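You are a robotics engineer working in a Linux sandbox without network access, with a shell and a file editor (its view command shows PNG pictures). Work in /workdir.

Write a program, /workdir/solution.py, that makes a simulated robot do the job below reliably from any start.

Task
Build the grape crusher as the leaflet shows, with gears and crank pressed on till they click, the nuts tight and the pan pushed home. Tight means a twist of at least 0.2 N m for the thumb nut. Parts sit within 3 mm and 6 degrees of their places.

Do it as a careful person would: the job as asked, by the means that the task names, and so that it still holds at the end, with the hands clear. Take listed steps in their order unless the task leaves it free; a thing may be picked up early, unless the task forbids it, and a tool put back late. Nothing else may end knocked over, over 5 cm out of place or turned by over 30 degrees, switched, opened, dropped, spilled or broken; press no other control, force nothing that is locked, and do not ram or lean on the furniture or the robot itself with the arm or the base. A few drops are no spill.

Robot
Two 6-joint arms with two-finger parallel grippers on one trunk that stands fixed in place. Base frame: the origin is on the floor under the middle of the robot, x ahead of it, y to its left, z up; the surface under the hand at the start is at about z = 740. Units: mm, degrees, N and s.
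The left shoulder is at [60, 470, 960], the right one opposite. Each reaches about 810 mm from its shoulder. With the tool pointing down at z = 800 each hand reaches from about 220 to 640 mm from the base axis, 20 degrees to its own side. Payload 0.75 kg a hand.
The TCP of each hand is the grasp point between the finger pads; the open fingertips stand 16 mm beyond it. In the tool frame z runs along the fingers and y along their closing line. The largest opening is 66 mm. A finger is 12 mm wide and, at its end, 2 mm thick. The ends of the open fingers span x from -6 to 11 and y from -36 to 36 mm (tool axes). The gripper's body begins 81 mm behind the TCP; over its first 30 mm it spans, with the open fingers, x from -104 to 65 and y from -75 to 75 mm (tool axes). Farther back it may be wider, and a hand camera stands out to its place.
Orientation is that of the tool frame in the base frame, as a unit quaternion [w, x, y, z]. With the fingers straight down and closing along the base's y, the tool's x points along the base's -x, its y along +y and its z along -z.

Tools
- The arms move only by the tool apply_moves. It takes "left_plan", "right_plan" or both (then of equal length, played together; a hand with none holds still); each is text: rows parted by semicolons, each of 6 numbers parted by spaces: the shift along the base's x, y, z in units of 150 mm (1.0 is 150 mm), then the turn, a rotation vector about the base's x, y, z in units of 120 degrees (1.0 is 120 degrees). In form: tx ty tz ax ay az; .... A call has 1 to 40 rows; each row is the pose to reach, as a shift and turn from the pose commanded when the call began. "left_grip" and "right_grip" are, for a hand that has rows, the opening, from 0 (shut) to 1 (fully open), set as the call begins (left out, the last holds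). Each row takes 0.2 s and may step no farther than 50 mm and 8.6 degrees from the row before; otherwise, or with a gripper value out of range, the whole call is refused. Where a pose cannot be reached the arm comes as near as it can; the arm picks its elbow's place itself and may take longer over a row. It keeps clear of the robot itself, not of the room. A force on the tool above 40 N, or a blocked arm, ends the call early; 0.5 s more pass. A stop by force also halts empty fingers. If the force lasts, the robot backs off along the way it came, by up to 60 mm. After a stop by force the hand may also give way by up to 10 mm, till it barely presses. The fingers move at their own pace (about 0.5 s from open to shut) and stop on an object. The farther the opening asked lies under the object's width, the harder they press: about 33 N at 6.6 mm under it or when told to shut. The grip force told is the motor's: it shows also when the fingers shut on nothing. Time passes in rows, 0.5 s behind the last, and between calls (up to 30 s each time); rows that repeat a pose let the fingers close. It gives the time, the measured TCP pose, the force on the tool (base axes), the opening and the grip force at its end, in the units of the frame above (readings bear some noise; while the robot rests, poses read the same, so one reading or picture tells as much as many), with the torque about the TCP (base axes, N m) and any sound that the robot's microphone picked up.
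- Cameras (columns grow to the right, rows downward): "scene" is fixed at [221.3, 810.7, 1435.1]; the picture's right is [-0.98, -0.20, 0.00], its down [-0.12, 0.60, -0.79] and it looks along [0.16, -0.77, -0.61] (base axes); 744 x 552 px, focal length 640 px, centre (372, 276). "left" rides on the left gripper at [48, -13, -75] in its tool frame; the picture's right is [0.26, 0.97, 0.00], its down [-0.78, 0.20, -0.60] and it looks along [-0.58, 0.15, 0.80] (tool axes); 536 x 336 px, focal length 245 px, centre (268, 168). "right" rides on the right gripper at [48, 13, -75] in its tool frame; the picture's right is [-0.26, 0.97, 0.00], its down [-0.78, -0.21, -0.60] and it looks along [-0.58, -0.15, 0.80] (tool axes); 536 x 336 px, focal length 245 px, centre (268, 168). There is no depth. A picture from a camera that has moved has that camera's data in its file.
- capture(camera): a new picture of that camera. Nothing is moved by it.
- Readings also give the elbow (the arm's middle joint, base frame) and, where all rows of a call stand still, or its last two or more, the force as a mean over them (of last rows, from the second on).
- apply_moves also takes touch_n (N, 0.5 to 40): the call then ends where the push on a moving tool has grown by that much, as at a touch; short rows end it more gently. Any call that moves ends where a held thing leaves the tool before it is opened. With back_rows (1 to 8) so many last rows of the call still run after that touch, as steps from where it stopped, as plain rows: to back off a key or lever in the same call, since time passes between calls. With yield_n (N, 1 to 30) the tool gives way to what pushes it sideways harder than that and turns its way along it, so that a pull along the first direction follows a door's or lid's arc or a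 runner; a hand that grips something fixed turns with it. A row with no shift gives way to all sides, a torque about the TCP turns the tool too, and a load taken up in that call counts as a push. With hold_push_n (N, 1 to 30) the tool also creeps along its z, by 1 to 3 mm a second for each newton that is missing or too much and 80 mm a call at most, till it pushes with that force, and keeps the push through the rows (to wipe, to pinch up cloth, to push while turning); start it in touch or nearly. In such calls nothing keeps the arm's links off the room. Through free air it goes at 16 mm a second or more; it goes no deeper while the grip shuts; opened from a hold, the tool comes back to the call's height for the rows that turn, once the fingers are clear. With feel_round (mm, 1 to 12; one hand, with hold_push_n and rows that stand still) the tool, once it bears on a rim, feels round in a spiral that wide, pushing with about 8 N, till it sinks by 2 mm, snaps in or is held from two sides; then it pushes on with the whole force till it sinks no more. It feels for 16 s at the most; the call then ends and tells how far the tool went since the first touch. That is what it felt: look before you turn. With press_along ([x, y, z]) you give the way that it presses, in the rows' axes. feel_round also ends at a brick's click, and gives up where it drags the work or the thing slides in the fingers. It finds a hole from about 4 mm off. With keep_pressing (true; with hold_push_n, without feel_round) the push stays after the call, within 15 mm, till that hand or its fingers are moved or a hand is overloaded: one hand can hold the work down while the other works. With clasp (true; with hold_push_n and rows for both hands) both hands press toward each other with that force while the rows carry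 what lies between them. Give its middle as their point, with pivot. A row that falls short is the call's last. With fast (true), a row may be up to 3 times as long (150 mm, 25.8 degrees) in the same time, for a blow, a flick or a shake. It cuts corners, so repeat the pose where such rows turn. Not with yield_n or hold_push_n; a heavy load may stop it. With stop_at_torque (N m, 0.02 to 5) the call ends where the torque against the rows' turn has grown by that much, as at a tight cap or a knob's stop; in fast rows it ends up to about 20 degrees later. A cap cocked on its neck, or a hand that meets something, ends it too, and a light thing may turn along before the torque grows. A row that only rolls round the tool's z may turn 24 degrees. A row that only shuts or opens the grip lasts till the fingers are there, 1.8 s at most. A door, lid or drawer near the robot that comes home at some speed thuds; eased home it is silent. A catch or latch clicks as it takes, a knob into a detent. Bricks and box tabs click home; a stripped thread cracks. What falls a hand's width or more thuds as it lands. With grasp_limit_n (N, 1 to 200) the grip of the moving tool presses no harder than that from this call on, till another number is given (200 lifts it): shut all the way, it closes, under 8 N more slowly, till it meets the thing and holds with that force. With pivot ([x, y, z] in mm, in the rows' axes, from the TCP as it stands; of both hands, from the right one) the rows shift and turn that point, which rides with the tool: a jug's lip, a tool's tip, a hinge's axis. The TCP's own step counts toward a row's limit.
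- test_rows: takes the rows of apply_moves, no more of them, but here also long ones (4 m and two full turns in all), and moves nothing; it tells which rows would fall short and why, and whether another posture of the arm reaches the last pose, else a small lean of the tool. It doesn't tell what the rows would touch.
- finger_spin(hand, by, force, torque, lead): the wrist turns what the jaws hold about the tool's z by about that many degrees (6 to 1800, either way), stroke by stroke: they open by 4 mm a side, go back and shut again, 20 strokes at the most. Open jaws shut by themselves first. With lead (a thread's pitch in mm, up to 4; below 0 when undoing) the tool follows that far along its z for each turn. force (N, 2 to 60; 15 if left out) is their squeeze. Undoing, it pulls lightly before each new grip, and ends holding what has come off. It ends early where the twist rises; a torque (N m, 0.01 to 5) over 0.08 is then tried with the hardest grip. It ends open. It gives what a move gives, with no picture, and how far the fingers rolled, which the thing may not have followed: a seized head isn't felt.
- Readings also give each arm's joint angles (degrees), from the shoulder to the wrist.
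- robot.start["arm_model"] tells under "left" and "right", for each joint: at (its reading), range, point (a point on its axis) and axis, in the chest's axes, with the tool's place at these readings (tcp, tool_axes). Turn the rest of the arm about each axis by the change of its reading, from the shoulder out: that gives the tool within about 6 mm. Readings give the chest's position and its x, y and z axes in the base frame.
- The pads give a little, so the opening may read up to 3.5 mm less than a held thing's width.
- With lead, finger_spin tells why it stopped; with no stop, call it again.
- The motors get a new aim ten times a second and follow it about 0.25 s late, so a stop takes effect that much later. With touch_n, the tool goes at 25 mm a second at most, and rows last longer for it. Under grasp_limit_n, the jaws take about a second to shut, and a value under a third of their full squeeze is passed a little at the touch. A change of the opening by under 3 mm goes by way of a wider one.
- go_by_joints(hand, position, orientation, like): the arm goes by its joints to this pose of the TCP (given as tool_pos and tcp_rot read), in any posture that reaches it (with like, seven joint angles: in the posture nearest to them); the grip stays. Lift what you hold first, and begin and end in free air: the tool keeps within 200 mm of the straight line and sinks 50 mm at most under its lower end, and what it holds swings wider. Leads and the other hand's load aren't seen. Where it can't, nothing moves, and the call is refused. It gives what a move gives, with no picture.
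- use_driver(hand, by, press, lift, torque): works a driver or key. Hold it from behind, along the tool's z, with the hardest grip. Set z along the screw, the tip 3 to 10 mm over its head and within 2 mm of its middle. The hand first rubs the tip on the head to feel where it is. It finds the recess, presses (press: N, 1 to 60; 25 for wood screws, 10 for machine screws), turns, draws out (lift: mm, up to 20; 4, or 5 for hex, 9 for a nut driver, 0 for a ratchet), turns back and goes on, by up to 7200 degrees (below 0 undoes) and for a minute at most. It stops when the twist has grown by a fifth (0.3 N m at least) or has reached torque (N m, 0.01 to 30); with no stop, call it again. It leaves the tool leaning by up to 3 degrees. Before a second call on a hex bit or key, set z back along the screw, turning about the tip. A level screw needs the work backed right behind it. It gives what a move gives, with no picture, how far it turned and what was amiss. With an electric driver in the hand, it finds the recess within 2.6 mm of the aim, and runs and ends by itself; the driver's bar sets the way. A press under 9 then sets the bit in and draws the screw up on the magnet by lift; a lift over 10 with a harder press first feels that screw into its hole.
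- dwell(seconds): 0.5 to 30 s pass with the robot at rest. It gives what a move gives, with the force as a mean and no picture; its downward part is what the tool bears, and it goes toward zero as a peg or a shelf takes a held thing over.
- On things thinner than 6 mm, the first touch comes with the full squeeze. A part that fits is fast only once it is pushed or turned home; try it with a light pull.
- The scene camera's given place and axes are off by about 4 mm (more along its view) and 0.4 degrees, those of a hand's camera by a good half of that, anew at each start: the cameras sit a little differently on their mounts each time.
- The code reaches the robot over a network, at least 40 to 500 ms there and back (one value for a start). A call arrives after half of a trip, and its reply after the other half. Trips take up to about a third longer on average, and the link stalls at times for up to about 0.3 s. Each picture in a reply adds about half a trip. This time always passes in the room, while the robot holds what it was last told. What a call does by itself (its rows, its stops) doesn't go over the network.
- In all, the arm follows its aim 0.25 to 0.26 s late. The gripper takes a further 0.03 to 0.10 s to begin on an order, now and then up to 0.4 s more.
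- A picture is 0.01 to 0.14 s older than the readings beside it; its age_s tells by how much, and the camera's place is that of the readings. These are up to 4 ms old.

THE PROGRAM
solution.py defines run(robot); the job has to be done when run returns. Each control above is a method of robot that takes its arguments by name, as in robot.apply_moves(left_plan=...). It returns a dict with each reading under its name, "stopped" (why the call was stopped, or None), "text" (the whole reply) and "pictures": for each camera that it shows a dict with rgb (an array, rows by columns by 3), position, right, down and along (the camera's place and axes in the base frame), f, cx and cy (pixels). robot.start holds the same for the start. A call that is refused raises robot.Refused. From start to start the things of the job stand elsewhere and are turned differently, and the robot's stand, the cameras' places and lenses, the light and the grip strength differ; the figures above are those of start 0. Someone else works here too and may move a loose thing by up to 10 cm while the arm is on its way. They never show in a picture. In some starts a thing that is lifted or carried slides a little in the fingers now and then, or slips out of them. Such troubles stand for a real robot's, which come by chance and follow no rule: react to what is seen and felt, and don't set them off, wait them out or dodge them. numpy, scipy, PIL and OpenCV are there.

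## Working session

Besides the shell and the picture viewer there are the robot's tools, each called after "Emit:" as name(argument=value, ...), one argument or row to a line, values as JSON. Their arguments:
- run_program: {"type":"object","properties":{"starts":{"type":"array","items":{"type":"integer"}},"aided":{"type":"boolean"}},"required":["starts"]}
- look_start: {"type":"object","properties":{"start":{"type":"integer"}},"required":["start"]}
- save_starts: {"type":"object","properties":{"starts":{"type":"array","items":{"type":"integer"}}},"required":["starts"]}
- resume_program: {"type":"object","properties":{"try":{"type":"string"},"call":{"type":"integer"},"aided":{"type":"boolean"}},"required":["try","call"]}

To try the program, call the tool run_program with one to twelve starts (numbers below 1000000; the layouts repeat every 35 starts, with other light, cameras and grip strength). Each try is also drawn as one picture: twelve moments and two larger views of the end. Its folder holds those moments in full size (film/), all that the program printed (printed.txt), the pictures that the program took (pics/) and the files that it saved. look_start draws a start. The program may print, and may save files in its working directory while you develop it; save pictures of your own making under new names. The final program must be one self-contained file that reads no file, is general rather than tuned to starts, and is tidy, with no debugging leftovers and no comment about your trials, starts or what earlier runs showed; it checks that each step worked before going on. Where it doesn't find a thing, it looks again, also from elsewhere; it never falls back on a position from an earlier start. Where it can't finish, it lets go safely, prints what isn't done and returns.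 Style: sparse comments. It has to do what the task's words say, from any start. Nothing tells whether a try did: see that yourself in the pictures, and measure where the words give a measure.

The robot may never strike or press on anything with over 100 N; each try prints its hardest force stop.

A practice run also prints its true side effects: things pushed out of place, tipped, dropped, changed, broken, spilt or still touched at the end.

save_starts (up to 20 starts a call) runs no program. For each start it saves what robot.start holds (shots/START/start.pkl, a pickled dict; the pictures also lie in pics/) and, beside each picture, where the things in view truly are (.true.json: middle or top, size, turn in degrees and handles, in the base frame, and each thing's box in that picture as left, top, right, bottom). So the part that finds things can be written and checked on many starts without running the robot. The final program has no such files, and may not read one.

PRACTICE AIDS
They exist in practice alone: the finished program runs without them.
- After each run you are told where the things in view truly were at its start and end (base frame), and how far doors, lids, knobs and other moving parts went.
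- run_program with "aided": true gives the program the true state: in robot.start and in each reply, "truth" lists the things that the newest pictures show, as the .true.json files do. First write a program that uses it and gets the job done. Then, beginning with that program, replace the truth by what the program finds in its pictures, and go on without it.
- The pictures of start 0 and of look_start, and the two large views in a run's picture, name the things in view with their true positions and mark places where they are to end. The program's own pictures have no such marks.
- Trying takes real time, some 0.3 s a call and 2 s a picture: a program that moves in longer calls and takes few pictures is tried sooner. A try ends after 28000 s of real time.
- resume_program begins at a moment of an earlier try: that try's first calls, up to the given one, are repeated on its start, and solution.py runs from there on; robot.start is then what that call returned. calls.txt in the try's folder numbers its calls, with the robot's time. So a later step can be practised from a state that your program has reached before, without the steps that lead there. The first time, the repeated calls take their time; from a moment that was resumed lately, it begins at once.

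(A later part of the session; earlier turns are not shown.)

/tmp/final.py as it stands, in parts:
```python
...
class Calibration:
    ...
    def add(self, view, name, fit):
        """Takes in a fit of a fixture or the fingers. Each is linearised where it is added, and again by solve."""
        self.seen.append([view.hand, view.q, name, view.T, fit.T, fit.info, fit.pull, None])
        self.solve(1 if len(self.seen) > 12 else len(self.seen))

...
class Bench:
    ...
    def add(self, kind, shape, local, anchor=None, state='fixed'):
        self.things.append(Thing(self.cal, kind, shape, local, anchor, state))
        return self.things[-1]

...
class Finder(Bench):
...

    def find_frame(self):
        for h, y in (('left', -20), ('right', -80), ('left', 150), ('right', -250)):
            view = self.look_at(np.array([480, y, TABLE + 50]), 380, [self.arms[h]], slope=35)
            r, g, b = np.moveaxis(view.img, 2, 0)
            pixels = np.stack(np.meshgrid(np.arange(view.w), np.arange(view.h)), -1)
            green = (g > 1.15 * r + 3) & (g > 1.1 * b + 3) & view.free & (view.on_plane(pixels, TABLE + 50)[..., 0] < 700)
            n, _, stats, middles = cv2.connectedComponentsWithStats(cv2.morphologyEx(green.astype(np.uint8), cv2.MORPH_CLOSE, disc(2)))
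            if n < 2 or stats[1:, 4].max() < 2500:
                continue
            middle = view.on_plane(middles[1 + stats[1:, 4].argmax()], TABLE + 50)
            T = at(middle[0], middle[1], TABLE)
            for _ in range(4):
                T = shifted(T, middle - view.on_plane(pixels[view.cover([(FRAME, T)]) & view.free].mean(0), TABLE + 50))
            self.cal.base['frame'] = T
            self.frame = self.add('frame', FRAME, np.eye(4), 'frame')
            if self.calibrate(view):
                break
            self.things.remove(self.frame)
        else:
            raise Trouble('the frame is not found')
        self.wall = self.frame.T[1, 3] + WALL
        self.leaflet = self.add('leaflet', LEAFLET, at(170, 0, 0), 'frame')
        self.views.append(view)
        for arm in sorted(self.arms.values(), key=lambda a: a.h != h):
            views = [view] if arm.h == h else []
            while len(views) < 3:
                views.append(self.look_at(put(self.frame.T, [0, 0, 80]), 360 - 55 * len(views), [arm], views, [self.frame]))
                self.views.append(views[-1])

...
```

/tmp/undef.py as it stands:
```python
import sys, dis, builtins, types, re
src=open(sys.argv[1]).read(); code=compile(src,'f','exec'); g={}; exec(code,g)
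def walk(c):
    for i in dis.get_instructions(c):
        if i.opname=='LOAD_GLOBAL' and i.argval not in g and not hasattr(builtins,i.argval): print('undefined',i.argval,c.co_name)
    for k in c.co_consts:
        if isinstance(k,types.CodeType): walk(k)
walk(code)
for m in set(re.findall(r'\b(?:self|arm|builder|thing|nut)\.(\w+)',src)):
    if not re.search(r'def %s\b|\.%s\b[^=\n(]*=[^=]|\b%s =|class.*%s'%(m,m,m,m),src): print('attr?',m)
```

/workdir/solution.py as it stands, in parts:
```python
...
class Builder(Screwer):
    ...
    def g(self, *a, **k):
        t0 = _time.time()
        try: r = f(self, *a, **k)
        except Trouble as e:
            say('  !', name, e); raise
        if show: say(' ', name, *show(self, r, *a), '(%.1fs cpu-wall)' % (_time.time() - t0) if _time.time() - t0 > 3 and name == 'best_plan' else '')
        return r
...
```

Emit:
run_program(
  starts=[141,154,149,140,142,144,151,188,237,160,146,174],
  aided=true,
)

```text
start 141: the program ran to its end; ended at 22 s after 34 calls; force stops 0; side effects: none; picture: runs/046_start141/film.png
truly, at the start (base frame, mm): mash pan middle [360.0, 218.0, 773.0], turned 62.0 degrees; bearing block middle [385.0, -182.0, 748.0], turned -125.0 degrees; bearing block middle [485.0, -16.0, 749.0], turned -16.0 degrees; bearing block middle [370.0, -103.0, 748.0], turned -151.0 degrees; bearing block middle [512.0, 282.0, 754.0], turned 90.0 degrees; short shaft roller middle [468.0, -344.0, 776.0], turned -92.0 degrees; long shaft roller middle [456.0, -413.0, 776.0], turned -92.0 degrees; clamp bar middle [442.0, -275.0, 749.0], turned -178.0 degrees; clamp bar middle [665.0, -358.0, 749.0], turned 86.0 degrees; hopper middle [561.0, 136.0, 776.0], turned 7.0 degrees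; gear middle [512.0, -481.0, 795.0], turned -92.0 degrees; gear middle [510.0, -545.0, 795.0], turned -92.0 degrees; crank middle [382.0, 52.0, 798.0], turned -90.0 degrees; thumb nut middle [306.0, -510.0, 748.0], turned -43.0 degrees; thumb nut middle [537.0, -585.0, 750.0], turned 50.0 degrees; thumb nut middle [311.0, -571.0, 748.0], turned 134.0 degrees
truly, at the end (base frame, mm): mash pan middle [360.0, 218.0, 773.0], turned 62.0 degrees; bearing block middle [385.0, -182.0, 748.0], turned -125.0 degrees; bearing block middle [485.0, -16.0, 749.0], turned -16.0 degrees; bearing block middle [370.0, -103.0, 748.0], turned -151.0 degrees; bearing block middle [512.0, 282.0, 754.0], turned 90.0 degrees; short shaft roller middle [468.0, -344.0, 776.0], turned -92.0 degrees; long shaft roller middle [456.0, -413.0, 776.0], turned -92.0 degrees; clamp bar middle [442.0, -275.0, 749.0], turned -178.0 degrees; clamp bar middle [665.0, -358.0, 749.0], turned 86.0 degrees; hopper middle [561.0, 136.0, 776.0], turned 7.0 degrees; gear middle [512.0, -481.0, 795.0], turned -92.0 degrees; gear middle [510.0, -545.0, 795.0], turned -92.0 degrees; crank middle [382.0, 52.0, 798.0], turned -90.0 degrees; thumb nut middle [306.0, -510.0, 748.0], turned -43.0 degrees; thumb nut middle [537.0, -585.0, 750.0], turned 50.0 degrees; thumb nut middle [311.0, -571.0, 748.0], turned 134.0 degrees
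Trouble: 'NoneType' object has no attribute 'T'.
Trouble: 'NoneType' object has no attribute 'T'.
Trouble: 'NoneType' object has no attribute 'T'.
Trouble: 'NoneType' object has no attribute 'T'.
Trouble: 'NoneType' object has no attribute 'T'.
Trouble: 'NoneType' object has no attribute 'T'.
Trouble: 'NoneType' object has no attribute 'T'.
Trouble: 'NoneType' object has no attribute 'T'.

start 154: the program ran to its end; ended at 22 s after 34 calls; force stops 0; side effects: none; picture: runs/046_start154/film.png
truly, at the start (base frame, mm): mash pan middle [410.0, 359.0, 773.0], turned -89.0 degrees; bearing block middle [444.0, 443.0, 748.0], turned -16.0 degrees; bearing block middle [348.0, 112.0, 748.0], turned -169.0 degrees; bearing block middle [596.0, 209.0, 759.0], turned -98.0 degrees; bearing block middle [406.0, 111.0, 748.0], turned -1.0 degrees; short shaft roller middle [467.0, -220.0, 776.0], turned -91.0 degrees; long shaft roller middle [456.0, -289.0, 776.0], turned -91.0 degrees; clamp bar middle [589.0, -320.0, 760.0], turned -91.0 degrees; clamp bar middle [693.0, -300.0, 750.0], turned 155.0 degrees; hopper middle [653.0, 336.0, 774.0], turned 148.0 degrees; gear middle [513.0, -356.0, 795.0], turned -91.0 degrees; crank middle [410.0, 192.0, 798.0], turned -89.0 degrees; thumb nut middle [321.0, -257.0, 748.0], turned 90.0 degrees; thumb nut middle [304.0, -316.0, 748.0], turned 81.0 degrees; thumb nut middle [336.0, -465.0, 748.0], turned 31.0 degrees; thumb nut middle [572.0, -463.0, 751.0], turned -18.0 degrees
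truly, at the end (base frame, mm): mash pan middle [410.0, 359.0, 773.0], turned -89.0 degrees; bearing block middle [444.0, 443.0, 748.0], turned -16.0 degrees; bearing block middle [348.0, 112.0, 748.0], turned -169.0 degrees; bearing block middle [596.0, 209.0, 759.0], turned -98.0 degrees; bearing block middle [406.0, 111.0, 748.0], turned -1.0 degrees; short shaft roller middle [467.0, -220.0, 776.0], turned -91.0 degrees; long shaft roller middle [456.0, -289.0, 776.0], turned -91.0 degrees; clamp bar middle [589.0, -320.0, 760.0], turned -91.0 degrees; clamp bar middle [693.0, -300.0, 750.0], turned 155.0 degrees; hopper middle [653.0, 336.0, 774.0], turned 148.0 degrees; gear middle [513.0, -356.0, 795.0], turned -91.0 degrees; gear middle [512.0, -420.0, 795.0], turned -91.0 degrees; crank middle [410.0, 192.0, 798.0], turned -89.0 degrees; thumb nut middle [336.0, -465.0, 748.0], turned 31.0 degrees; thumb nut middle [572.0, -463.0, 751.0], turned -18.0 degrees; cocktail napkin middle [455.0, 648.0, 755.0], its own corners [[432.0, 670.0, 744.0], [421.0, 770.0, 741.0], [444.0, 586.0, 773.0], [537.0, 602.0, 740.0]], 32% lying open
Trouble: 'NoneType' object has no attribute 'T'.
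Trouble: 'NoneType' object has no attribute 'T'.
Trouble: 'NoneType' object has no attribute 'T'.
Trouble: 'NoneType' object has no attribute 'T'.
Trouble: 'NoneType' object has no attribute 'T'.
Trouble: 'NoneType' object has no attribute 'T'.
Trouble: 'NoneType' object has no attribute 'T'.
Trouble: 'NoneType' object has no attribute 'T'.

start 149: the program ran to its end; ended at 29 s after 34 calls; force stops 0; side effects: none; picture: runs/046_start149/film.png
truly, at the start (base frame, mm): mash pan middle [362.0, 454.0, 773.0], turned -3.0 degrees; bearing block middle [291.0, 40.0, 748.0], turned -92.0 degrees; bearing block middle [398.0, -54.0, 748.0], turned -119.0 degrees; bearing block middle [373.0, 136.0, 748.0], turned 26.0 degrees; bearing block middle [533.0, 130.0, 748.0], turned -22.0 degrees; short shaft roller middle [455.0, -194.0, 776.0], turned -90.0 degrees; long shaft roller middle [445.0, -264.0, 776.0], turned -90.0 degrees; clamp bar middle [649.0, -172.0, 749.0], turned -90.0 degrees; clamp bar middle [559.0, -468.0, 749.0], turned -20.0 degrees; hopper middle [587.0, 362.0, 776.0], turned -103.0 degrees; gear middle [503.0, -330.0, 795.0], turned -90.0 degrees; gear middle [503.0, -394.0, 795.0], turned -90.0 degrees; crank middle [413.0, 254.0, 798.0], turned -97.0 degrees; thumb nut middle [697.0, -256.0, 748.0], turned 110.0 degrees; thumb nut middle [316.0, -375.0, 748.0], turned 0.0 degrees; thumb nut middle [301.0, -188.0, 748.0], turned -58.0 degrees
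truly, at the end (base frame, mm): mash pan middle [362.0, 454.0, 773.0], turned -3.0 degrees; bearing block middle [291.0, 40.0, 748.0], turned -92.0 degrees; bearing block middle [398.0, -54.0, 748.0], turned -119.0 degrees; bearing block middle [373.0, 136.0, 748.0], turned 26.0 degrees; bearing block middle [533.0, 130.0, 748.0], turned -22.0 degrees; short shaft roller middle [455.0, -194.0, 776.0], turned -90.0 degrees; long shaft roller middle [445.0, -264.0, 776.0], turned -90.0 degrees; clamp bar middle [649.0, -172.0, 749.0], turned -90.0 degrees; clamp bar middle [559.0, -468.0, 749.0], turned -20.0 degrees; hopper middle [587.0, 362.0, 776.0], turned -103.0 degrees; gear middle [503.0, -330.0, 795.0], turned -90.0 degrees; gear middle [503.0, -394.0, 795.0], turned -90.0 degrees; crank middle [413.0, 254.0, 798.0], turned -97.0 degrees; thumb nut middle [697.0, -256.0, 748.0], turned 110.0 degrees; thumb nut middle [316.0, -375.0, 748.0], turned 0.0 degrees; thumb nut middle [301.0, -188.0, 748.0], turned -58.0 degrees
Trouble: 'NoneType' object has no attribute 'T'.
Trouble: 'NoneType' object has no attribute 'T'.
Trouble: 'NoneType' object has no attribute 'T'.
Trouble: 'NoneType' object has no attribute 'T'.
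Trouble: 'NoneType' object has no attribute 'T'.
Trouble: 'NoneType' object has no attribute 'T'.
Trouble: 'NoneType' object has no attribute 'T'.
Trouble: 'NoneType' object has no attribute 'T'.

start 140: the program ran to its end; ended at 25 s after 34 calls; force stops 0; side effects: none; picture: runs/046_start140/film.png
truly, at the start (base frame, mm): mash pan middle [348.0, 315.0, 773.0], turned 81.0 degrees; bearing block middle [623.0, 59.0, 748.0], turned 89.0 degrees; bearing block middle [349.0, -38.0, 748.0], turned 29.0 degrees; bearing block middle [442.0, 83.0, 748.0], turned -59.0 degrees; bearing block middle [472.0, 389.0, 748.0], turned -45.0 degrees; short shaft roller middle [434.0, -255.0, 776.0], turned -86.0 degrees; long shaft roller middle [428.0, -326.0, 776.0], turned -86.0 degrees; clamp bar middle [443.0, -521.0, 749.0], turned 176.0 degrees; clamp bar middle [664.0, -437.0, 747.0], turned -94.0 degrees; hopper middle [601.0, 258.0, 775.0], turned -15.0 degrees; gear middle [490.0, -388.0, 795.0], turned -86.0 degrees; gear middle [494.0, -452.0, 795.0], turned -86.0 degrees; crank middle [366.0, 153.0, 798.0], turned -90.0 degrees; thumb nut middle [304.0, -232.0, 748.0], turned -22.0 degrees; thumb nut middle [560.0, -285.0, 759.0], turned -61.0 degrees; thumb nut middle [315.0, -414.0, 748.0], turned 32.0 degrees
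truly, at the end (base frame, mm): mash pan middle [348.0, 315.0, 773.0], turned 81.0 degrees; bearing block middle [623.0, 59.0, 748.0], turned 89.0 degrees; bearing block middle [349.0, -38.0, 748.0], turned 29.0 degrees; bearing block middle [442.0, 83.0, 748.0], turned -59.0 degrees; bearing block middle [472.0, 389.0, 748.0], turned -45.0 degrees; short shaft roller middle [434.0, -255.0, 776.0], turned -86.0 degrees; long shaft roller middle [428.0, -326.0, 776.0], turned -86.0 degrees; clamp bar middle [443.0, -521.0, 749.0], turned 176.0 degrees; clamp bar middle [664.0, -437.0, 747.0], turned -94.0 degrees; hopper middle [601.0, 258.0, 775.0], turned -15.0 degrees; gear middle [490.0, -388.0, 795.0], turned -86.0 degrees; gear middle [494.0, -452.0, 795.0], turned -86.0 degrees; crank middle [366.0, 153.0, 798.0], turned -90.0 degrees; thumb nut middle [304.0, -232.0, 748.0], turned -22.0 degrees; thumb nut middle [560.0, -285.0, 759.0], turned -61.0 degrees; thumb nut middle [315.0, -414.0, 748.0], turned 32.0 degrees
Trouble: 'NoneType' object has no attribute 'T'.
Trouble: 'NoneType' object has no attribute 'T'.
Trouble: 'NoneType' object has no attribute 'T'.
Trouble: 'NoneType' object has no attribute 'T'.
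Trouble: 'NoneType' object has no attribute 'T'.
Trouble: 'NoneType' object has no attribute 'T'.
Trouble: 'NoneType' object has no attribute 'T'.
Trouble: 'NoneType' object has no attribute 'T'.

start 142: the program ran to its end; ended at 29 s after 34 calls; force stops 0; side effects: none; picture: runs/046_start142/film.png
truly, at the start (base frame, mm): mash pan middle [364.0, 336.0, 773.0], turned -26.0 degrees; bearing block middle [429.0, 167.0, 759.0], turned 164.0 degrees; bearing block middle [303.0, -18.0, 748.0], turned -22.0 degrees; bearing block middle [274.0, 121.0, 757.0], turned -37.0 degrees; bearing block middle [274.0, 51.0, 748.0], turned 111.0 degrees; short shaft roller middle [405.0, -244.0, 776.0], turned -90.0 degrees; long shaft roller middle [395.0, -314.0, 776.0], turned -90.0 degrees; clamp bar middle [638.0, -359.0, 750.0], turned -179.0 degrees; clamp bar middle [477.0, -497.0, 749.0], turned 173.0 degrees; hopper middle [518.0, 241.0, 776.0], turned -91.0 degrees; gear middle [453.0, -380.0, 795.0], turned -90.0 degrees; gear middle [453.0, -444.0, 795.0], turned -90.0 degrees; crank middle [357.0, 156.0, 798.0], turned -91.0 degrees; thumb nut middle [561.0, -218.0, 759.0], turned 95.0 degrees; thumb nut middle [300.0, -255.0, 759.0], turned -29.0 degrees; thumb nut middle [271.0, -162.0, 748.0], turned 140.0 degrees
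truly, at the end (base frame, mm): mash pan middle [364.0, 336.0, 773.0], turned -26.0 degrees; bearing block middle [429.0, 167.0, 759.0], turned 164.0 degrees; bearing block middle [303.0, -18.0, 748.0], turned -22.0 degrees; bearing block middle [274.0, 121.0, 757.0], turned -37.0 degrees; bearing block middle [274.0, 51.0, 748.0], turned 111.0 degrees; short shaft roller middle [405.0, -244.0, 776.0], turned -90.0 degrees; long shaft roller middle [395.0, -314.0, 776.0], turned -90.0 degrees; clamp bar middle [638.0, -359.0, 750.0], turned -179.0 degrees; clamp bar middle [477.0, -497.0, 749.0], turned 173.0 degrees; hopper middle [518.0, 241.0, 776.0], turned -91.0 degrees; gear middle [453.0, -380.0, 795.0], turned -90.0 degrees; gear middle [453.0, -444.0, 795.0], turned -90.0 degrees; crank middle [357.0, 156.0, 798.0], turned -91.0 degrees; thumb nut middle [561.0, -218.0, 759.0], turned 95.0 degrees; thumb nut middle [300.0, -255.0, 759.0], turned -29.0 degrees; thumb nut middle [271.0, -162.0, 748.0], turned 140.0 degrees
Trouble: 'NoneType' object has no attribute 'T'.
Trouble: 'NoneType' object has no attribute 'T'.
Trouble: 'NoneType' object has no attribute 'T'.
Trouble: 'NoneType' object has no attribute 'T'.
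Trouble: 'NoneType' object has no attribute 'T'.
Trouble: 'NoneType' object has no attribute 'T'.
Trouble: 'NoneType' object has no attribute 'T'.
Trouble: 'NoneType' object has no attribute 'T'.

start 144: the program ran to its end; ended at 23 s after 34 calls; force stops 0; side effects: none; picture: runs/046_start144/film.png
truly, at the start (base frame, mm): mash pan middle [425.0, 360.0, 773.0], turned -27.0 degrees; bearing block middle [560.0, 121.0, 749.0], turned 3.0 degrees; bearing block middle [332.0, 0.0, 748.0], turned 7.0 degrees; bearing block middle [365.0, -77.0, 748.0], turned 121.0 degrees; bearing block middle [531.0, 391.0, 759.0], turned -42.0 degrees; short shaft roller middle [451.0, -275.0, 776.0], turned -82.0 degrees; long shaft roller middle [451.0, -346.0, 776.0], turned -82.0 degrees; clamp bar middle [587.0, -356.0, 760.0], turned -82.0 degrees; clamp bar middle [649.0, -388.0, 760.0], turned 83.0 degrees; hopper middle [680.0, 311.0, 774.0], turned -168.0 degrees; gear middle [517.0, -404.0, 795.0], turned -82.0 degrees; gear middle [526.0, -467.0, 795.0], turned -82.0 degrees; crank middle [445.0, 170.0, 798.0], turned -85.0 degrees; thumb nut middle [699.0, -312.0, 748.0], turned -113.0 degrees; thumb nut middle [650.0, -249.0, 748.0], turned 156.0 degrees; thumb nut middle [355.0, -154.0, 748.0], turned 16.0 degrees
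truly, at the end (base frame, mm): mash pan middle [425.0, 360.0, 773.0], turned -27.0 degrees; bearing block middle [560.0, 121.0, 749.0], turned 3.0 degrees; bearing block middle [332.0, 0.0, 748.0], turned 7.0 degrees; bearing block middle [365.0, -77.0, 748.0], turned 121.0 degrees; bearing block middle [531.0, 391.0, 759.0], turned -42.0 degrees; short shaft roller middle [451.0, -275.0, 776.0], turned -82.0 degrees; long shaft roller middle [451.0, -346.0, 776.0], turned -82.0 degrees; clamp bar middle [587.0, -356.0, 760.0], turned -82.0 degrees; clamp bar middle [649.0, -388.0, 760.0], turned 83.0 degrees; hopper middle [680.0, 311.0, 774.0], turned -168.0 degrees; gear middle [517.0, -404.0, 795.0], turned -82.0 degrees; gear middle [526.0, -467.0, 795.0], turned -82.0 degrees; crank middle [445.0, 170.0, 798.0], turned -85.0 degrees; thumb nut middle [699.0, -312.0, 748.0], turned -113.0 degrees; thumb nut middle [650.0, -249.0, 748.0], turned 156.0 degrees; thumb nut middle [355.0, -154.0, 748.0], turned 16.0 degrees
Trouble: 'NoneType' object has no attribute 'T'.
Trouble: 'NoneType' object has no attribute 'T'.
Trouble: 'NoneType' object has no attribute 'T'.
Trouble: 'NoneType' object has no attribute 'T'.
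Trouble: 'NoneType' object has no attribute 'T'.
Trouble: 'NoneType' object has no attribute 'T'.
Trouble: 'NoneType' object has no attribute 'T'.
Trouble: 'NoneType' object has no attribute 'T'.

start 151: the program ran to its end; ended at 24 s after 34 calls; force stops 0; side effects: none; picture: runs/046_start151/film.png
truly, at the start (base frame, mm): mash pan middle [521.0, 324.0, 773.0], turned -85.0 degrees; bearing block middle [434.0, -53.0, 748.0], turned -75.0 degrees; bearing block middle [418.0, 110.0, 748.0], turned 33.0 degrees; bearing block middle [473.0, 82.0, 748.0], turned -173.0 degrees; bearing block middle [364.0, 326.0, 748.0], turned 75.0 degrees; short shaft roller middle [505.0, -244.0, 776.0], turned -90.0 degrees; long shaft roller middle [495.0, -314.0, 776.0], turned -90.0 degrees; clamp bar middle [721.0, -392.0, 749.0], turned -86.0 degrees; clamp bar middle [493.0, -502.0, 755.0], turned 92.0 degrees; hopper middle [696.0, 334.0, 776.0], turned 133.0 degrees; gear middle [553.0, -380.0, 795.0], turned -90.0 degrees; gear middle [553.0, -444.0, 795.0], turned -90.0 degrees; crank middle [508.0, 159.0, 798.0], turned -85.0 degrees; thumb nut middle [391.0, -244.0, 759.0], turned 7.0 degrees; thumb nut middle [379.0, -287.0, 751.0], turned -21.0 degrees; thumb nut middle [406.0, -184.0, 748.0], turned -148.0 degrees
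truly, at the end (base frame, mm): mash pan middle [521.0, 324.0, 773.0], turned -85.0 degrees; bearing block middle [434.0, -53.0, 748.0], turned -75.0 degrees; bearing block middle [418.0, 110.0, 748.0], turned 33.0 degrees; bearing block middle [473.0, 82.0, 748.0], turned -173.0 degrees; bearing block middle [364.0, 326.0, 748.0], turned 75.0 degrees; short shaft roller middle [505.0, -244.0, 776.0], turned -90.0 degrees; long shaft roller middle [495.0, -314.0, 776.0], turned -90.0 degrees; clamp bar middle [721.0, -392.0, 749.0], turned -86.0 degrees; clamp bar middle [493.0, -502.0, 755.0], turned 92.0 degrees; hopper middle [696.0, 334.0, 776.0], turned 133.0 degrees; gear middle [553.0, -380.0, 795.0], turned -90.0 degrees; gear middle [553.0, -444.0, 795.0], turned -90.0 degrees; crank middle [508.0, 159.0, 798.0], turned -85.0 degrees; thumb nut middle [391.0, -244.0, 759.0], turned 7.0 degrees; thumb nut middle [379.0, -287.0, 751.0], turned -21.0 degrees; thumb nut middle [406.0, -184.0, 748.0], turned -148.0 degrees
Trouble: 'NoneType' object has no attribute 'T'.
Trouble: 'NoneType' object has no attribute 'T'.
Trouble: 'NoneType' object has no attribute 'T'.
Trouble: 'NoneType' object has no attribute 'T'.
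Trouble: 'NoneType' object has no attribute 'T'.
Trouble: 'NoneType' object has no attribute 'T'.
Trouble: 'NoneType' object has no attribute 'T'.
Trouble: 'NoneType' object has no attribute 'T'.

start 188: the program ran to its end; ended at 30 s after 34 calls; force stops 0; side effects: none; picture: runs/046_start188/film.png
truly, at the start (base frame, mm): mash pan middle [393.0, 330.0, 773.0], turned -19.0 degrees; bearing block middle [482.0, 184.0, 759.0], turned -106.0 degrees; bearing block middle [621.0, 41.0, 748.0], turned 179.0 degrees; bearing block middle [334.0, 209.0, 748.0], turned 6.0 degrees; bearing block middle [492.0, 116.0, 749.0], turned 43.0 degrees; short shaft roller middle [487.0, -243.0, 776.0], turned -91.0 degrees; long shaft roller middle [476.0, -313.0, 776.0], turned -91.0 degrees; clamp bar middle [591.0, -311.0, 760.0], turned 89.0 degrees; clamp bar middle [506.0, -541.0, 749.0], turned -15.0 degrees; hopper middle [620.0, 357.0, 776.0], turned -6.0 degrees; gear middle [532.0, -380.0, 795.0], turned -91.0 degrees; gear middle [530.0, -444.0, 795.0], turned -91.0 degrees; crank middle [426.0, 184.0, 798.0], turned -97.0 degrees; thumb nut middle [586.0, -489.0, 752.0], turned -8.0 degrees; thumb nut middle [306.0, -190.0, 748.0], turned -63.0 degrees; thumb nut middle [307.0, -453.0, 748.0], turned 134.0 degrees
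truly, at the end (base frame, mm): mash pan middle [393.0, 330.0, 773.0], turned -19.0 degrees; bearing block middle [482.0, 184.0, 759.0], turned -106.0 degrees; bearing block middle [621.0, 41.0, 748.0], turned 179.0 degrees; bearing block middle [334.0, 209.0, 748.0], turned 6.0 degrees; bearing block middle [492.0, 116.0, 749.0], turned 43.0 degrees; short shaft roller middle [487.0, -243.0, 776.0], turned -91.0 degrees; long shaft roller middle [476.0, -313.0, 776.0], turned -91.0 degrees; clamp bar middle [591.0, -311.0, 760.0], turned 89.0 degrees; clamp bar middle [506.0, -541.0, 749.0], turned -15.0 degrees; hopper middle [620.0, 357.0, 776.0], turned -6.0 degrees; gear middle [532.0, -380.0, 795.0], turned -91.0 degrees; gear middle [530.0, -444.0, 795.0], turned -91.0 degrees; crank middle [426.0, 184.0, 798.0], turned -97.0 degrees; thumb nut middle [586.0, -489.0, 752.0], turned -8.0 degrees; thumb nut middle [306.0, -190.0, 748.0], turned -63.0 degrees; thumb nut middle [307.0, -453.0, 748.0], turned 134.0 degrees
Trouble: 'NoneType' object has no attribute 'T'.
Trouble: 'NoneType' object has no attribute 'T'.
Trouble: 'NoneType' object has no attribute 'T'.
Trouble: 'NoneType' object has no attribute 'T'.
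Trouble: 'NoneType' object has no attribute 'T'.
Trouble: 'NoneType' object has no attribute 'T'.
Trouble: 'NoneType' object has no attribute 'T'.
Trouble: 'NoneType' object has no attribute 'T'.

start 237: the program ran to its end; ended at 26 s after 34 calls; force stops 0; side effects: none; picture: runs/046_start237/film.png
truly, at the start (base frame, mm): mash pan middle [415.0, 462.0, 771.0], turned -27.0 degrees; bearing block middle [628.0, 61.0, 748.0], turned 29.0 degrees; bearing block middle [366.0, 244.0, 759.0], turned 7.0 degrees; bearing block middle [385.0, 307.0, 759.0], turned -179.0 degrees; bearing block middle [616.0, 176.0, 759.0], turned -118.0 degrees; short shaft roller middle [495.0, -191.0, 776.0], turned -97.0 degrees; long shaft roller middle [477.0, -260.0, 776.0], turned -97.0 degrees; clamp bar middle [605.0, -304.0, 760.0], turned -97.0 degrees; clamp bar middle [676.0, -173.0, 757.0], turned 89.0 degrees; hopper middle [591.0, 327.0, 776.0], turned -143.0 degrees; gear middle [526.0, -332.0, 795.0], turned -97.0 degrees; gear middle [518.0, -396.0, 795.0], turned -97.0 degrees; crank middle [435.0, 227.0, 798.0], turned -97.0 degrees; thumb nut middle [293.0, -449.0, 748.0], turned -165.0 degrees; thumb nut middle [316.0, -379.0, 748.0], turned 148.0 degrees; thumb nut middle [300.0, -259.0, 748.0], turned -144.0 degrees
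truly, at the end (base frame, mm): mash pan middle [415.0, 462.0, 771.0], turned -27.0 degrees; bearing block middle [628.0, 61.0, 748.0], turned 29.0 degrees; bearing block middle [366.0, 244.0, 759.0], turned 7.0 degrees; bearing block middle [385.0, 307.0, 759.0], turned -179.0 degrees; bearing block middle [616.0, 176.0, 759.0], turned -118.0 degrees; short shaft roller middle [495.0, -191.0, 776.0], turned -97.0 degrees; long shaft roller middle [477.0, -260.0, 776.0], turned -97.0 degrees; clamp bar middle [605.0, -304.0, 760.0], turned -97.0 degrees; clamp bar middle [676.0, -173.0, 757.0], turned 89.0 degrees; hopper middle [591.0, 327.0, 776.0], turned -143.0 degrees; gear middle [526.0, -332.0, 795.0], turned -97.0 degrees; gear middle [518.0, -396.0, 795.0], turned -97.0 degrees; crank middle [435.0, 227.0, 798.0], turned -97.0 degrees; thumb nut middle [293.0, -449.0, 748.0], turned -165.0 degrees; thumb nut middle [503.0, -436.0, 748.0], turned 52.0 degrees; thumb nut middle [316.0, -379.0, 748.0], turned 148.0 degrees
Trouble: 'NoneType' object has no attribute 'T'.
Trouble: 'NoneType' object has no attribute 'T'.
Trouble: 'NoneType' object has no attribute 'T'.
Trouble: 'NoneType' object has no attribute 'T'.
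Trouble: 'NoneType' object has no attribute 'T'.
Trouble: 'NoneType' object has no attribute 'T'.
Trouble: 'NoneType' object has no attribute 'T'.
Trouble: 'NoneType' object has no attribute 'T'.

start 160: the program ran to its end; ended at 22 s after 34 calls; force stops 0; side effects: none; picture: runs/046_start160/film.png
truly, at the start (base frame, mm): mash pan middle [427.0, 439.0, 773.0], turned 74.0 degrees; bearing block middle [317.0, 280.0, 759.0], turned -72.0 degrees; bearing block middle [670.0, 318.0, 748.0], turned -139.0 degrees; bearing block middle [367.0, 111.0, 748.0], turned 117.0 degrees; bearing block middle [311.0, -17.0, 748.0], turned -15.0 degrees; short shaft roller middle [442.0, -232.0, 776.0], turned -82.0 degrees; long shaft roller middle [441.0, -303.0, 776.0], turned -82.0 degrees; clamp bar middle [677.0, -343.0, 749.0], turned 83.0 degrees; clamp bar middle [619.0, -306.0, 760.0], turned -82.0 degrees; hopper middle [552.0, 305.0, 776.0], turned -99.0 degrees; gear middle [508.0, -360.0, 795.0], turned -82.0 degrees; crank middle [382.0, 240.0, 798.0], turned -99.0 degrees; thumb nut middle [349.0, -92.0, 748.0], turned -40.0 degrees; thumb nut middle [434.0, -480.0, 752.0], turned 12.0 degrees; thumb nut middle [328.0, -345.0, 752.0], turned -83.0 degrees; thumb nut middle [394.0, -140.0, 748.0], turned -30.0 degrees
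truly, at the end (base frame, mm): mash pan middle [427.0, 439.0, 773.0], turned 74.0 degrees; bearing block middle [317.0, 280.0, 759.0], turned -72.0 degrees; bearing block middle [670.0, 318.0, 748.0], turned -139.0 degrees; bearing block middle [367.0, 111.0, 748.0], turned 117.0 degrees; bearing block middle [311.0, -17.0, 748.0], turned -15.0 degrees; short shaft roller middle [442.0, -232.0, 776.0], turned -82.0 degrees; long shaft roller middle [441.0, -303.0, 776.0], turned -82.0 degrees; clamp bar middle [677.0, -343.0, 749.0], turned 83.0 degrees; clamp bar middle [619.0, -306.0, 760.0], turned -82.0 degrees; hopper middle [552.0, 305.0, 776.0], turned -99.0 degrees; gear middle [508.0, -360.0, 795.0], turned -82.0 degrees; gear middle [517.0, -423.0, 795.0], turned -82.0 degrees; crank middle [382.0, 240.0, 798.0], turned -99.0 degrees; thumb nut middle [349.0, -92.0, 748.0], turned -40.0 degrees; thumb nut middle [434.0, -480.0, 752.0], turned 12.0 degrees; thumb nut middle [328.0, -345.0, 752.0], turned -83.0 degrees
Trouble: 'NoneType' object has no attribute 'T'.
Trouble: 'NoneType' object has no attribute 'T'.
Trouble: 'NoneType' object has no attribute 'T'.
Trouble: 'NoneType' object has no attribute 'T'.
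Trouble: 'NoneType' object has no attribute 'T'.
Trouble: 'NoneType' object has no attribute 'T'.
Trouble: 'NoneType' object has no attribute 'T'.
Trouble: 'NoneType' object has no attribute 'T'.

start 146: the program ran to its end; ended at 23 s after 34 calls; force stops 0; side effects: none; picture: runs/046_start146/film.png
truly, at the start (base frame, mm): mash pan middle [373.0, 262.0, 773.0], turned -66.0 degrees; bearing block middle [399.0, -106.0, 748.0], turned -114.0 degrees; bearing block middle [313.0, 117.0, 748.0], turned 6.0 degrees; bearing block middle [600.0, 138.0, 759.0], turned -179.0 degrees; bearing block middle [629.0, 17.0, 748.0], turned 50.0 degrees; short shaft roller middle [455.0, -294.0, 776.0], turned -90.0 degrees; long shaft roller middle [445.0, -364.0, 776.0], turned -90.0 degrees; clamp bar middle [701.0, -403.0, 750.0], turned -180.0 degrees; clamp bar middle [694.0, -344.0, 750.0], turned -171.0 degrees; hopper middle [576.0, 334.0, 776.0], turned -107.0 degrees; gear middle [503.0, -430.0, 795.0], turned -90.0 degrees; crank middle [450.0, 104.0, 798.0], turned -86.0 degrees; thumb nut middle [306.0, -355.0, 748.0], turned -84.0 degrees; thumb nut middle [398.0, -535.0, 752.0], turned 179.0 degrees; thumb nut middle [635.0, -460.0, 759.0], turned -125.0 degrees; thumb nut middle [296.0, -302.0, 748.0], turned 105.0 degrees
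truly, at the end (base frame, mm): mash pan middle [373.0, 262.0, 773.0], turned -66.0 degrees; bearing block middle [399.0, -106.0, 748.0], turned -114.0 degrees; bearing block middle [313.0, 117.0, 748.0], turned 6.0 degrees; bearing block middle [600.0, 138.0, 759.0], turned -179.0 degrees; bearing block middle [629.0, 17.0, 748.0], turned 50.0 degrees; short shaft roller middle [455.0, -294.0, 776.0], turned -90.0 degrees; long shaft roller middle [445.0, -364.0, 776.0], turned -90.0 degrees; clamp bar middle [701.0, -403.0, 750.0], turned -180.0 degrees; clamp bar middle [694.0, -344.0, 750.0], turned -171.0 degrees; hopper middle [576.0, 334.0, 776.0], turned -107.0 degrees; gear middle [503.0, -430.0, 795.0], turned -90.0 degrees; gear middle [503.0, -494.0, 795.0], turned -90.0 degrees; crank middle [450.0, 104.0, 798.0], turned -86.0 degrees; thumb nut middle [306.0, -355.0, 748.0], turned -84.0 degrees; thumb nut middle [398.0, -535.0, 752.0], turned 179.0 degrees; thumb nut middle [635.0, -460.0, 759.0], turned -125.0 degrees
Trouble: 'NoneType' object has no attribute 'T'.
Trouble: 'NoneType' object has no attribute 'T'.
Trouble: 'NoneType' object has no attribute 'T'.
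Trouble: 'NoneType' object has no attribute 'T'.
Trouble: 'NoneType' object has no attribute 'T'.
Trouble: 'NoneType' object has no attribute 'T'.
Trouble: 'NoneType' object has no attribute 'T'.
Trouble: 'NoneType' object has no attribute 'T'.

start 174: the program ran to its end; ended at 24 s after 34 calls; force stops 0; side effects: none; picture: runs/046_start174/film.png
truly, at the start (base frame, mm): mash pan middle [341.0, 245.0, 773.0], turned -128.0 degrees; bearing block middle [358.0, -37.0, 748.0], turned -5.0 degrees; bearing block middle [279.0, -56.0, 748.0], turned -2.0 degrees; bearing block middle [415.0, 96.0, 759.0], turned 12.0 degrees; bearing block middle [479.0, -8.0, 749.0], turned -78.0 degrees; short shaft roller middle [402.0, -350.0, 776.0], turned -91.0 degrees; long shaft roller middle [391.0, -420.0, 776.0], turned -91.0 degrees; clamp bar middle [569.0, -567.0, 760.0], turned -175.0 degrees; clamp bar middle [585.0, -254.0, 749.0], turned 99.0 degrees; hopper middle [514.0, 217.0, 776.0], turned 71.0 degrees; gear middle [448.0, -486.0, 795.0], turned -91.0 degrees; gear middle [448.0, -550.0, 795.0], turned -91.0 degrees; crank middle [347.0, 70.0, 798.0], turned -98.0 degrees; thumb nut middle [434.0, -283.0, 748.0], turned -24.0 degrees; thumb nut middle [398.0, -504.0, 759.0], turned 93.0 degrees; thumb nut middle [292.0, -615.0, 748.0], turned 84.0 degrees
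truly, at the end (base frame, mm): mash pan middle [341.0, 245.0, 773.0], turned -128.0 degrees; bearing block middle [358.0, -37.0, 748.0], turned -5.0 degrees; bearing block middle [279.0, -56.0, 748.0], turned -2.0 degrees; bearing block middle [415.0, 96.0, 759.0], turned 12.0 degrees; bearing block middle [479.0, -8.0, 749.0], turned -78.0 degrees; short shaft roller middle [402.0, -350.0, 776.0], turned -91.0 degrees; long shaft roller middle [391.0, -420.0, 776.0], turned -91.0 degrees; clamp bar middle [569.0, -567.0, 760.0], turned -175.0 degrees; hopper middle [514.0, 217.0, 776.0], turned 71.0 degrees; gear middle [448.0, -486.0, 795.0], turned -91.0 degrees; gear middle [448.0, -550.0, 795.0], turned -91.0 degrees; crank middle [347.0, 70.0, 798.0], turned -98.0 degrees; thumb nut middle [434.0, -283.0, 748.0], turned -24.0 degrees; thumb nut middle [398.0, -504.0, 759.0], turned 93.0 degrees; thumb nut middle [292.0, -615.0, 748.0], turned 84.0 degrees; thumb nut middle [353.0, -267.0, 748.0], turned 42.0 degrees
Trouble: 'NoneType' object has no attribute 'T'.
Trouble: 'NoneType' object has no attribute 'T'.
Trouble: 'NoneType' object has no attribute 'T'.
Trouble: 'NoneType' object has no attribute 'T'.
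Trouble: 'NoneType' object has no attribute 'T'.
Trouble: 'NoneType' object has no attribute 'T'.
Trouble: 'NoneType' object has no attribute 'T'.
Trouble: 'NoneType' object has no attribute 'T'.
```

```bash
cd /workdir; grep -n -A14 "CRASH" runs/046_start141/log.txt | head -60; grep -n "def merit" -A22 src/i_loose.py; sed -n 305,335p src/k_hand.py
```

```text
3:CRASH stock Traceback (most recent call last):
4-  File "solution.py", line 2581, in attempt
5-    step()
6-    ~~~~^^
7-  File "solution.py", line 1545, in take_stock
8-    self.begin()
9-    ~~~~~~~~~~^^
10-  File "solution.py", line 1239, in begin
11-    self.find_frame()
12-    ~~~~~~~~~~~~~~~^^
13-  File "solution.py", line 2158, in find_frame
14-    views.append(self.look_at(put(self.frame.T, [-40, 0, 65]), 240, arms, views, [self.frame] + parts, 35))
15-                                  ^^^^^^^^^^^^
16-AttributeError: 'NoneType' object has no attribute 'T'
17-
--
21:CRASH stock Traceback (most recent call last):
22-  File "solution.py", line 2581, in attempt
23-    step()
24-    ~~~~^^
25-  File "solution.py", line 1545, in take_stock
26-    self.begin()
27-    ~~~~~~~~~~^^
28-  File "solution.py", line 1239, in begin
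29-    self.find_frame()
30-    ~~~~~~~~~~~~~~~^^
31-  File "solution.py", line 2158, in find_frame
32-    views.append(self.look_at(put(self.frame.T, [-40, 0, 65]), 240, arms, views, [self.frame] + parts, 35))
33-                                  ^^^^^^^^^^^^
34-AttributeError: 'NoneType' object has no attribute 'T'
35-
--
39:CRASH stock Traceback (most recent call last):
40-  File "solution.py", line 2581, in attempt
41-    step()
42-    ~~~~^^
43-  File "solution.py", line 1545, in take_stock
44-    self.begin()
45-    ~~~~~~~~~~^^
46-  File "solution.py", line 1239, in begin
47-    self.find_frame()
48-    ~~~~~~~~~~~~~~~^^
49-  File "solution.py", line 2158, in find_frame
50-    views.append(self.look_at(put(self.frame.T, [-40, 0, 65]), 240, arms, views, [self.frame] + parts, 35))
51-                                  ^^^^^^^^^^^^
52-AttributeError: 'NoneType' object has no attribute 'T'
53-
--
57:CRASH stock Traceback (most recent call last):
58-  File "solution.py", line 2581, in attempt
59-    step()
60-    ~~~~^^
61-  File "solution.py", line 1545, in take_stock
62-    self.begin()
63-    ~~~~~~~~~~^^
64-  File "solution.py", line 1239, in begin
65-    self.find_frame()
66-    ~~~~~~~~~~~~~~~^^
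67-  File "solution.py", line 2158, in find_frame
68-    views.append(self.look_at(put(self.frame.T, [-40, 0, 65]), 240, arms, views, [self.frame] + parts, 35))
55:    def merit(self, kind, fit):
56-        """How well a fit's edges and colours agree with its views."""
57-        inside, outside = [[0]], [[0]]
58-        for sight in fit.sights:
59-            view = sight.view
60-            if len(sight.i) > 8:
61-                mask = view.cover([(sight.shape, fit.T)]).astype(np.uint8)
62-                like = likeness(kind, *self.tints(view))
63-                inside.append(like[(mask > 0) & view.free])
64-                outside.append(like[(cv2.dilate(mask, disc(5)) > cv2.dilate(mask, disc(1))) & view.free])
65-        usual = sum(OUTLINE[kind] * s.view.f / norm(s.view.eye - fit.T[:3, 3]) * s.share for s in fit.sights) + 20
66-        fit.colour = np.concatenate(inside).mean() - np.concatenate(outside).mean()
67-        P = put(fit.T, SHAPES[kind].dots)
68-        afloat = abs((P[:, 2] - self.ground(P)).min())
69-        merit = (fit.support - 0.4) * math.sqrt(fit.size / usual) + 0.3 * fit.colour - 0.015 * np.clip(afloat - 2, 0, 8)
70-        if kind == 'nut':
71-            # The edges of a collar that points up are faint, so the height has to tell.
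72-            merit += 0.06 * (fit.T[2, 2] < -0.9) - 0.03 * np.clip(afloat - 2.5, 0, 3)
73-        return merit
74-
75-    def headed(self, fit, others):
76-        """The fit or the one turned end for end, whichever has the handle or the shaft's tip in sight; its clue tells how clearly."""
77-        shape, views = SHAPES[fit.kind], [s.view for s in fit.sights]
                return
        raise Trouble('a %s cannot be set down' % thing.kind)

    def regain(self):
        """After a trouble, gets the hands into free air and finds what has gone astray."""
        for arm in self.arms.values():
            if arm.bound is not None and (arm.inside is not None or norm(gap(arm.T, arm.bound)[3:]) > 15):
                self.shunned.append((arm.h, arm.bound))
            arm.bound = None
            if arm.held and not self.see_hold(arm, self.snap(arm)):
                self.forget(arm.held, arm.T)
            if arm.inside is not None and arm.held:
                self.lift(arm)
            elif arm.inside is not None:
                arm.grip(min(max(arm.opening, arm.width + 8), 66))
                self.draw_back(arm)
        if self.stocked:
            self.shaken = True
            self.recover(self.lost_at)
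```

```bash
cd /workdir && sed -i 's/def find_frame/def check_frame/' src/l_fit.py && sed -i 's/self.find_frame()/self.check_frame()/' src/m_build.py && cat >> /tmp/undef.py <<'E'
import collections
for cname in ('Builder','Arm'):
    seen=collections.defaultdict(list)
    for c in g[cname].__mro__[:-1]:
        for k,v in vars(c).items():
            if not k.startswith('__'): seen[k].append(c.__name__)
    print(cname,[ (k,v) for k,v in seen.items() if len(v)>1])
    attrs=set()
    import inspect,ast
    tree=ast.parse(src)
    for node in tree.body:
        if isinstance(node,ast.ClassDef) and node.name in [c.__name__ for c in g[cname].__mro__]:
            for n in ast.walk(node):
                if isinstance(n,ast.Attribute) and isinstance(n.ctx,ast.Store) and isinstance(n.value,ast.Name) and n.value.id=='self': attrs.add(n.attr)
    print(' attr/method clash',attrs&set(seen))
names=[n.name for n in tree.body if isinstance(n,(ast.FunctionDef,ast.ClassDef))]+[t.id for n in tree.body if isinstance(n,ast.Assign) for tt in n.targets for t in ast.walk(tt) if isinstance(t,ast.Name)]
print('dups',[k for k,v in collections.Counter(names).items() if v>1])
E
./final.sh /tmp/final.py; python /tmp/undef.py /tmp/final.py; grep -n "find_frame\|check_frame" src/*.py; ./mk.sh t8; echo "LIMIT=3100; TRIES=8; NO_PRESS=1" >> solution.py; diff <(cd /tmp/src_045; cat [a-k]_*.py) <(cd src; cat [a-k]_*.py); cat tools/off.py; cat /tmp/e10.py
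```

```text
unused def run
2593 lines; longest 181
Builder []
 attr/method clash set()
Arm []
 attr/method clash set()
dups []
src/h_find.py:35:        self.find_frame()
src/h_find.py:40:    def find_frame(self):
src/l_fit.py:26:    def check_frame(self):
src/m_build.py:302:                    self.check_frame()
src/t9.py:8:    b.find_frame()
1003c1003
<         self.way, self.sure, self.leeway, self.failures = 25 * Z, False, 0, 0
---
>         self.way, self.sure, self.leeway, self.failures, self.turned = 25 * Z, False, 0, 0, 0
1024c1024,1025
<         self.lost_at, self.stocked, self.bumped, self.shunned = np.array([450, 0, TABLE]), False, False, []
---
>         self.lost_at, self.vain_searches, self.shunned = np.array([450, 0, TABLE]), 0, []
>         self.stocked = self.bumped = self.shaken = False
1539a1541
>             self.vain_searches += 1
1585c1587
<         ways = o, rot(X, 15) @ Y, rot(X, 15) @ -Z
---
>         ways = -1.2 * X, rot(X, 15) @ Y, rot(X, 15) @ -Z
1952c1954
<     def let_go(self, arm, T, anchor=None, state='loose'):
---
>     def let_go(self, arm, T, anchor=None):
1956c1958
<         arm.held, thing.state = None, state
---
>         arm.held, thing.state = None, 'loose'
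2121a2124
>             self.shaken = True
exec(open('/workdir/tools/dev2.py').read())
def say(*a): print(*a)
def leg(g): return '%s:%s/w%d/lean%d' % (g.station.role, g.arm.h[0], g.width, angle(g.T[:3, 2], -Z))
_x=open('/workdir/src/x_dev.py').read(); exec(_x[_x.index('def restore'):].split('\n#--')[0])
class Still(Exception): pass
def offline(f):
    st=pickle.load(open(f,'rb')); start={}
    for h,d in st['arms'].items():
        T=fk(h,d['q']); x,y,z,w=Rotation.from_matrix(T[:3,:3]).as_quat()
        start.update({h+'_tcp_rot':[w,x,y,z],h+'_tool_pos':T[:3,3],h+'_joint angles':np.insert(d['q'],2,0),h+'_force':[0,0,0],h+'_wrist_torque':[0,0,0],h+'_gripper_width':d['width']})
    R=type('R',(),dict(start=start))(); b=Builder(R); restore(b,st)
    for a in b.arms.values():
        def follow(path,*x,a=a,**k): a.q=np.array(path[-1]); print('  follow',a.h,len(path),a.T[:3,3])
        a.follow=follow; a.set_posture=lambda q:None
    return b
exec(open('/workdir/tools/off.py').read())
import re
from multiprocessing import Pool
FLIP=at(0,0,2.5)@pose(rot(X,180))@at(0,0,-2.5)
def job(a):
    d,n1,n2,p,up=a
    b=offline(d+'/ck_stock.pkl')
    vs=[loadv(d+'/v%03d.pkl'%n) for n in (n1,n2)]
    b.cal=vs[1].cal; vs=[loadv(d+'/v%03d.pkl'%n,b.cal) for n in (n1,n2)]
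    b.things=[]
    for k,s,T in vs[1].rec['things']:
        if not(k=='nut' and norm(T[:3,3]-p)<15) and s!='held': b.add(k,{**SHAPES,**FIXTURES,'leaflet':LEAFLET}[k],T)
    others=b.around(); T=pose(onto(Z,up) if up[2]>0 else rot(X,180),p)
    out=[]
    for U in (T,T@FLIP):
        f=Fit(SHAPES['nut'],vs,U,spread(5,2),(2,1.4,1,0.8,0.8),others); P=put(f.T,SHAPES['nut'].dots)
        out+=[b.merit('nut',f),f.support,(P[:,2]-b.ground(P)).min()]
    return d[-3:],n1,up[2],np.array(out)
J=[]
for d in sorted(glob.glob('/workdir/runs/04[25]_start*')):
    V=[]
    for l in open(d+'/log.txt'):
        if l.startswith('  view'): V.append(int(l.split()[1]))
        m=re.match(r"  inspect \('nut',\) \[.*?\] -> nut \[(.*?)\] \[(.*?)\]",l)
        if m:
            up=np.array(m.group(2).split(),float)
            if abs(up[2])>0.9: J.append((d,V[-2],V[-1],np.array(m.group(1).split(),float),up*[-1,-1,1]))
with Pool(6) as P: R=P.map(job,J)
A=np.array([r[3] for r in R]); print(len(R),'merit gap',np.percentile(A[:,0]-A[:,3],[0,2,10,50,90]),'afloat',np.percentile(A[:,2],[0,2,10,50,90,100]))
for r in R:
    if r[3][0]-r[3][3]<0.09 or r[2]<0: print(*r)
```

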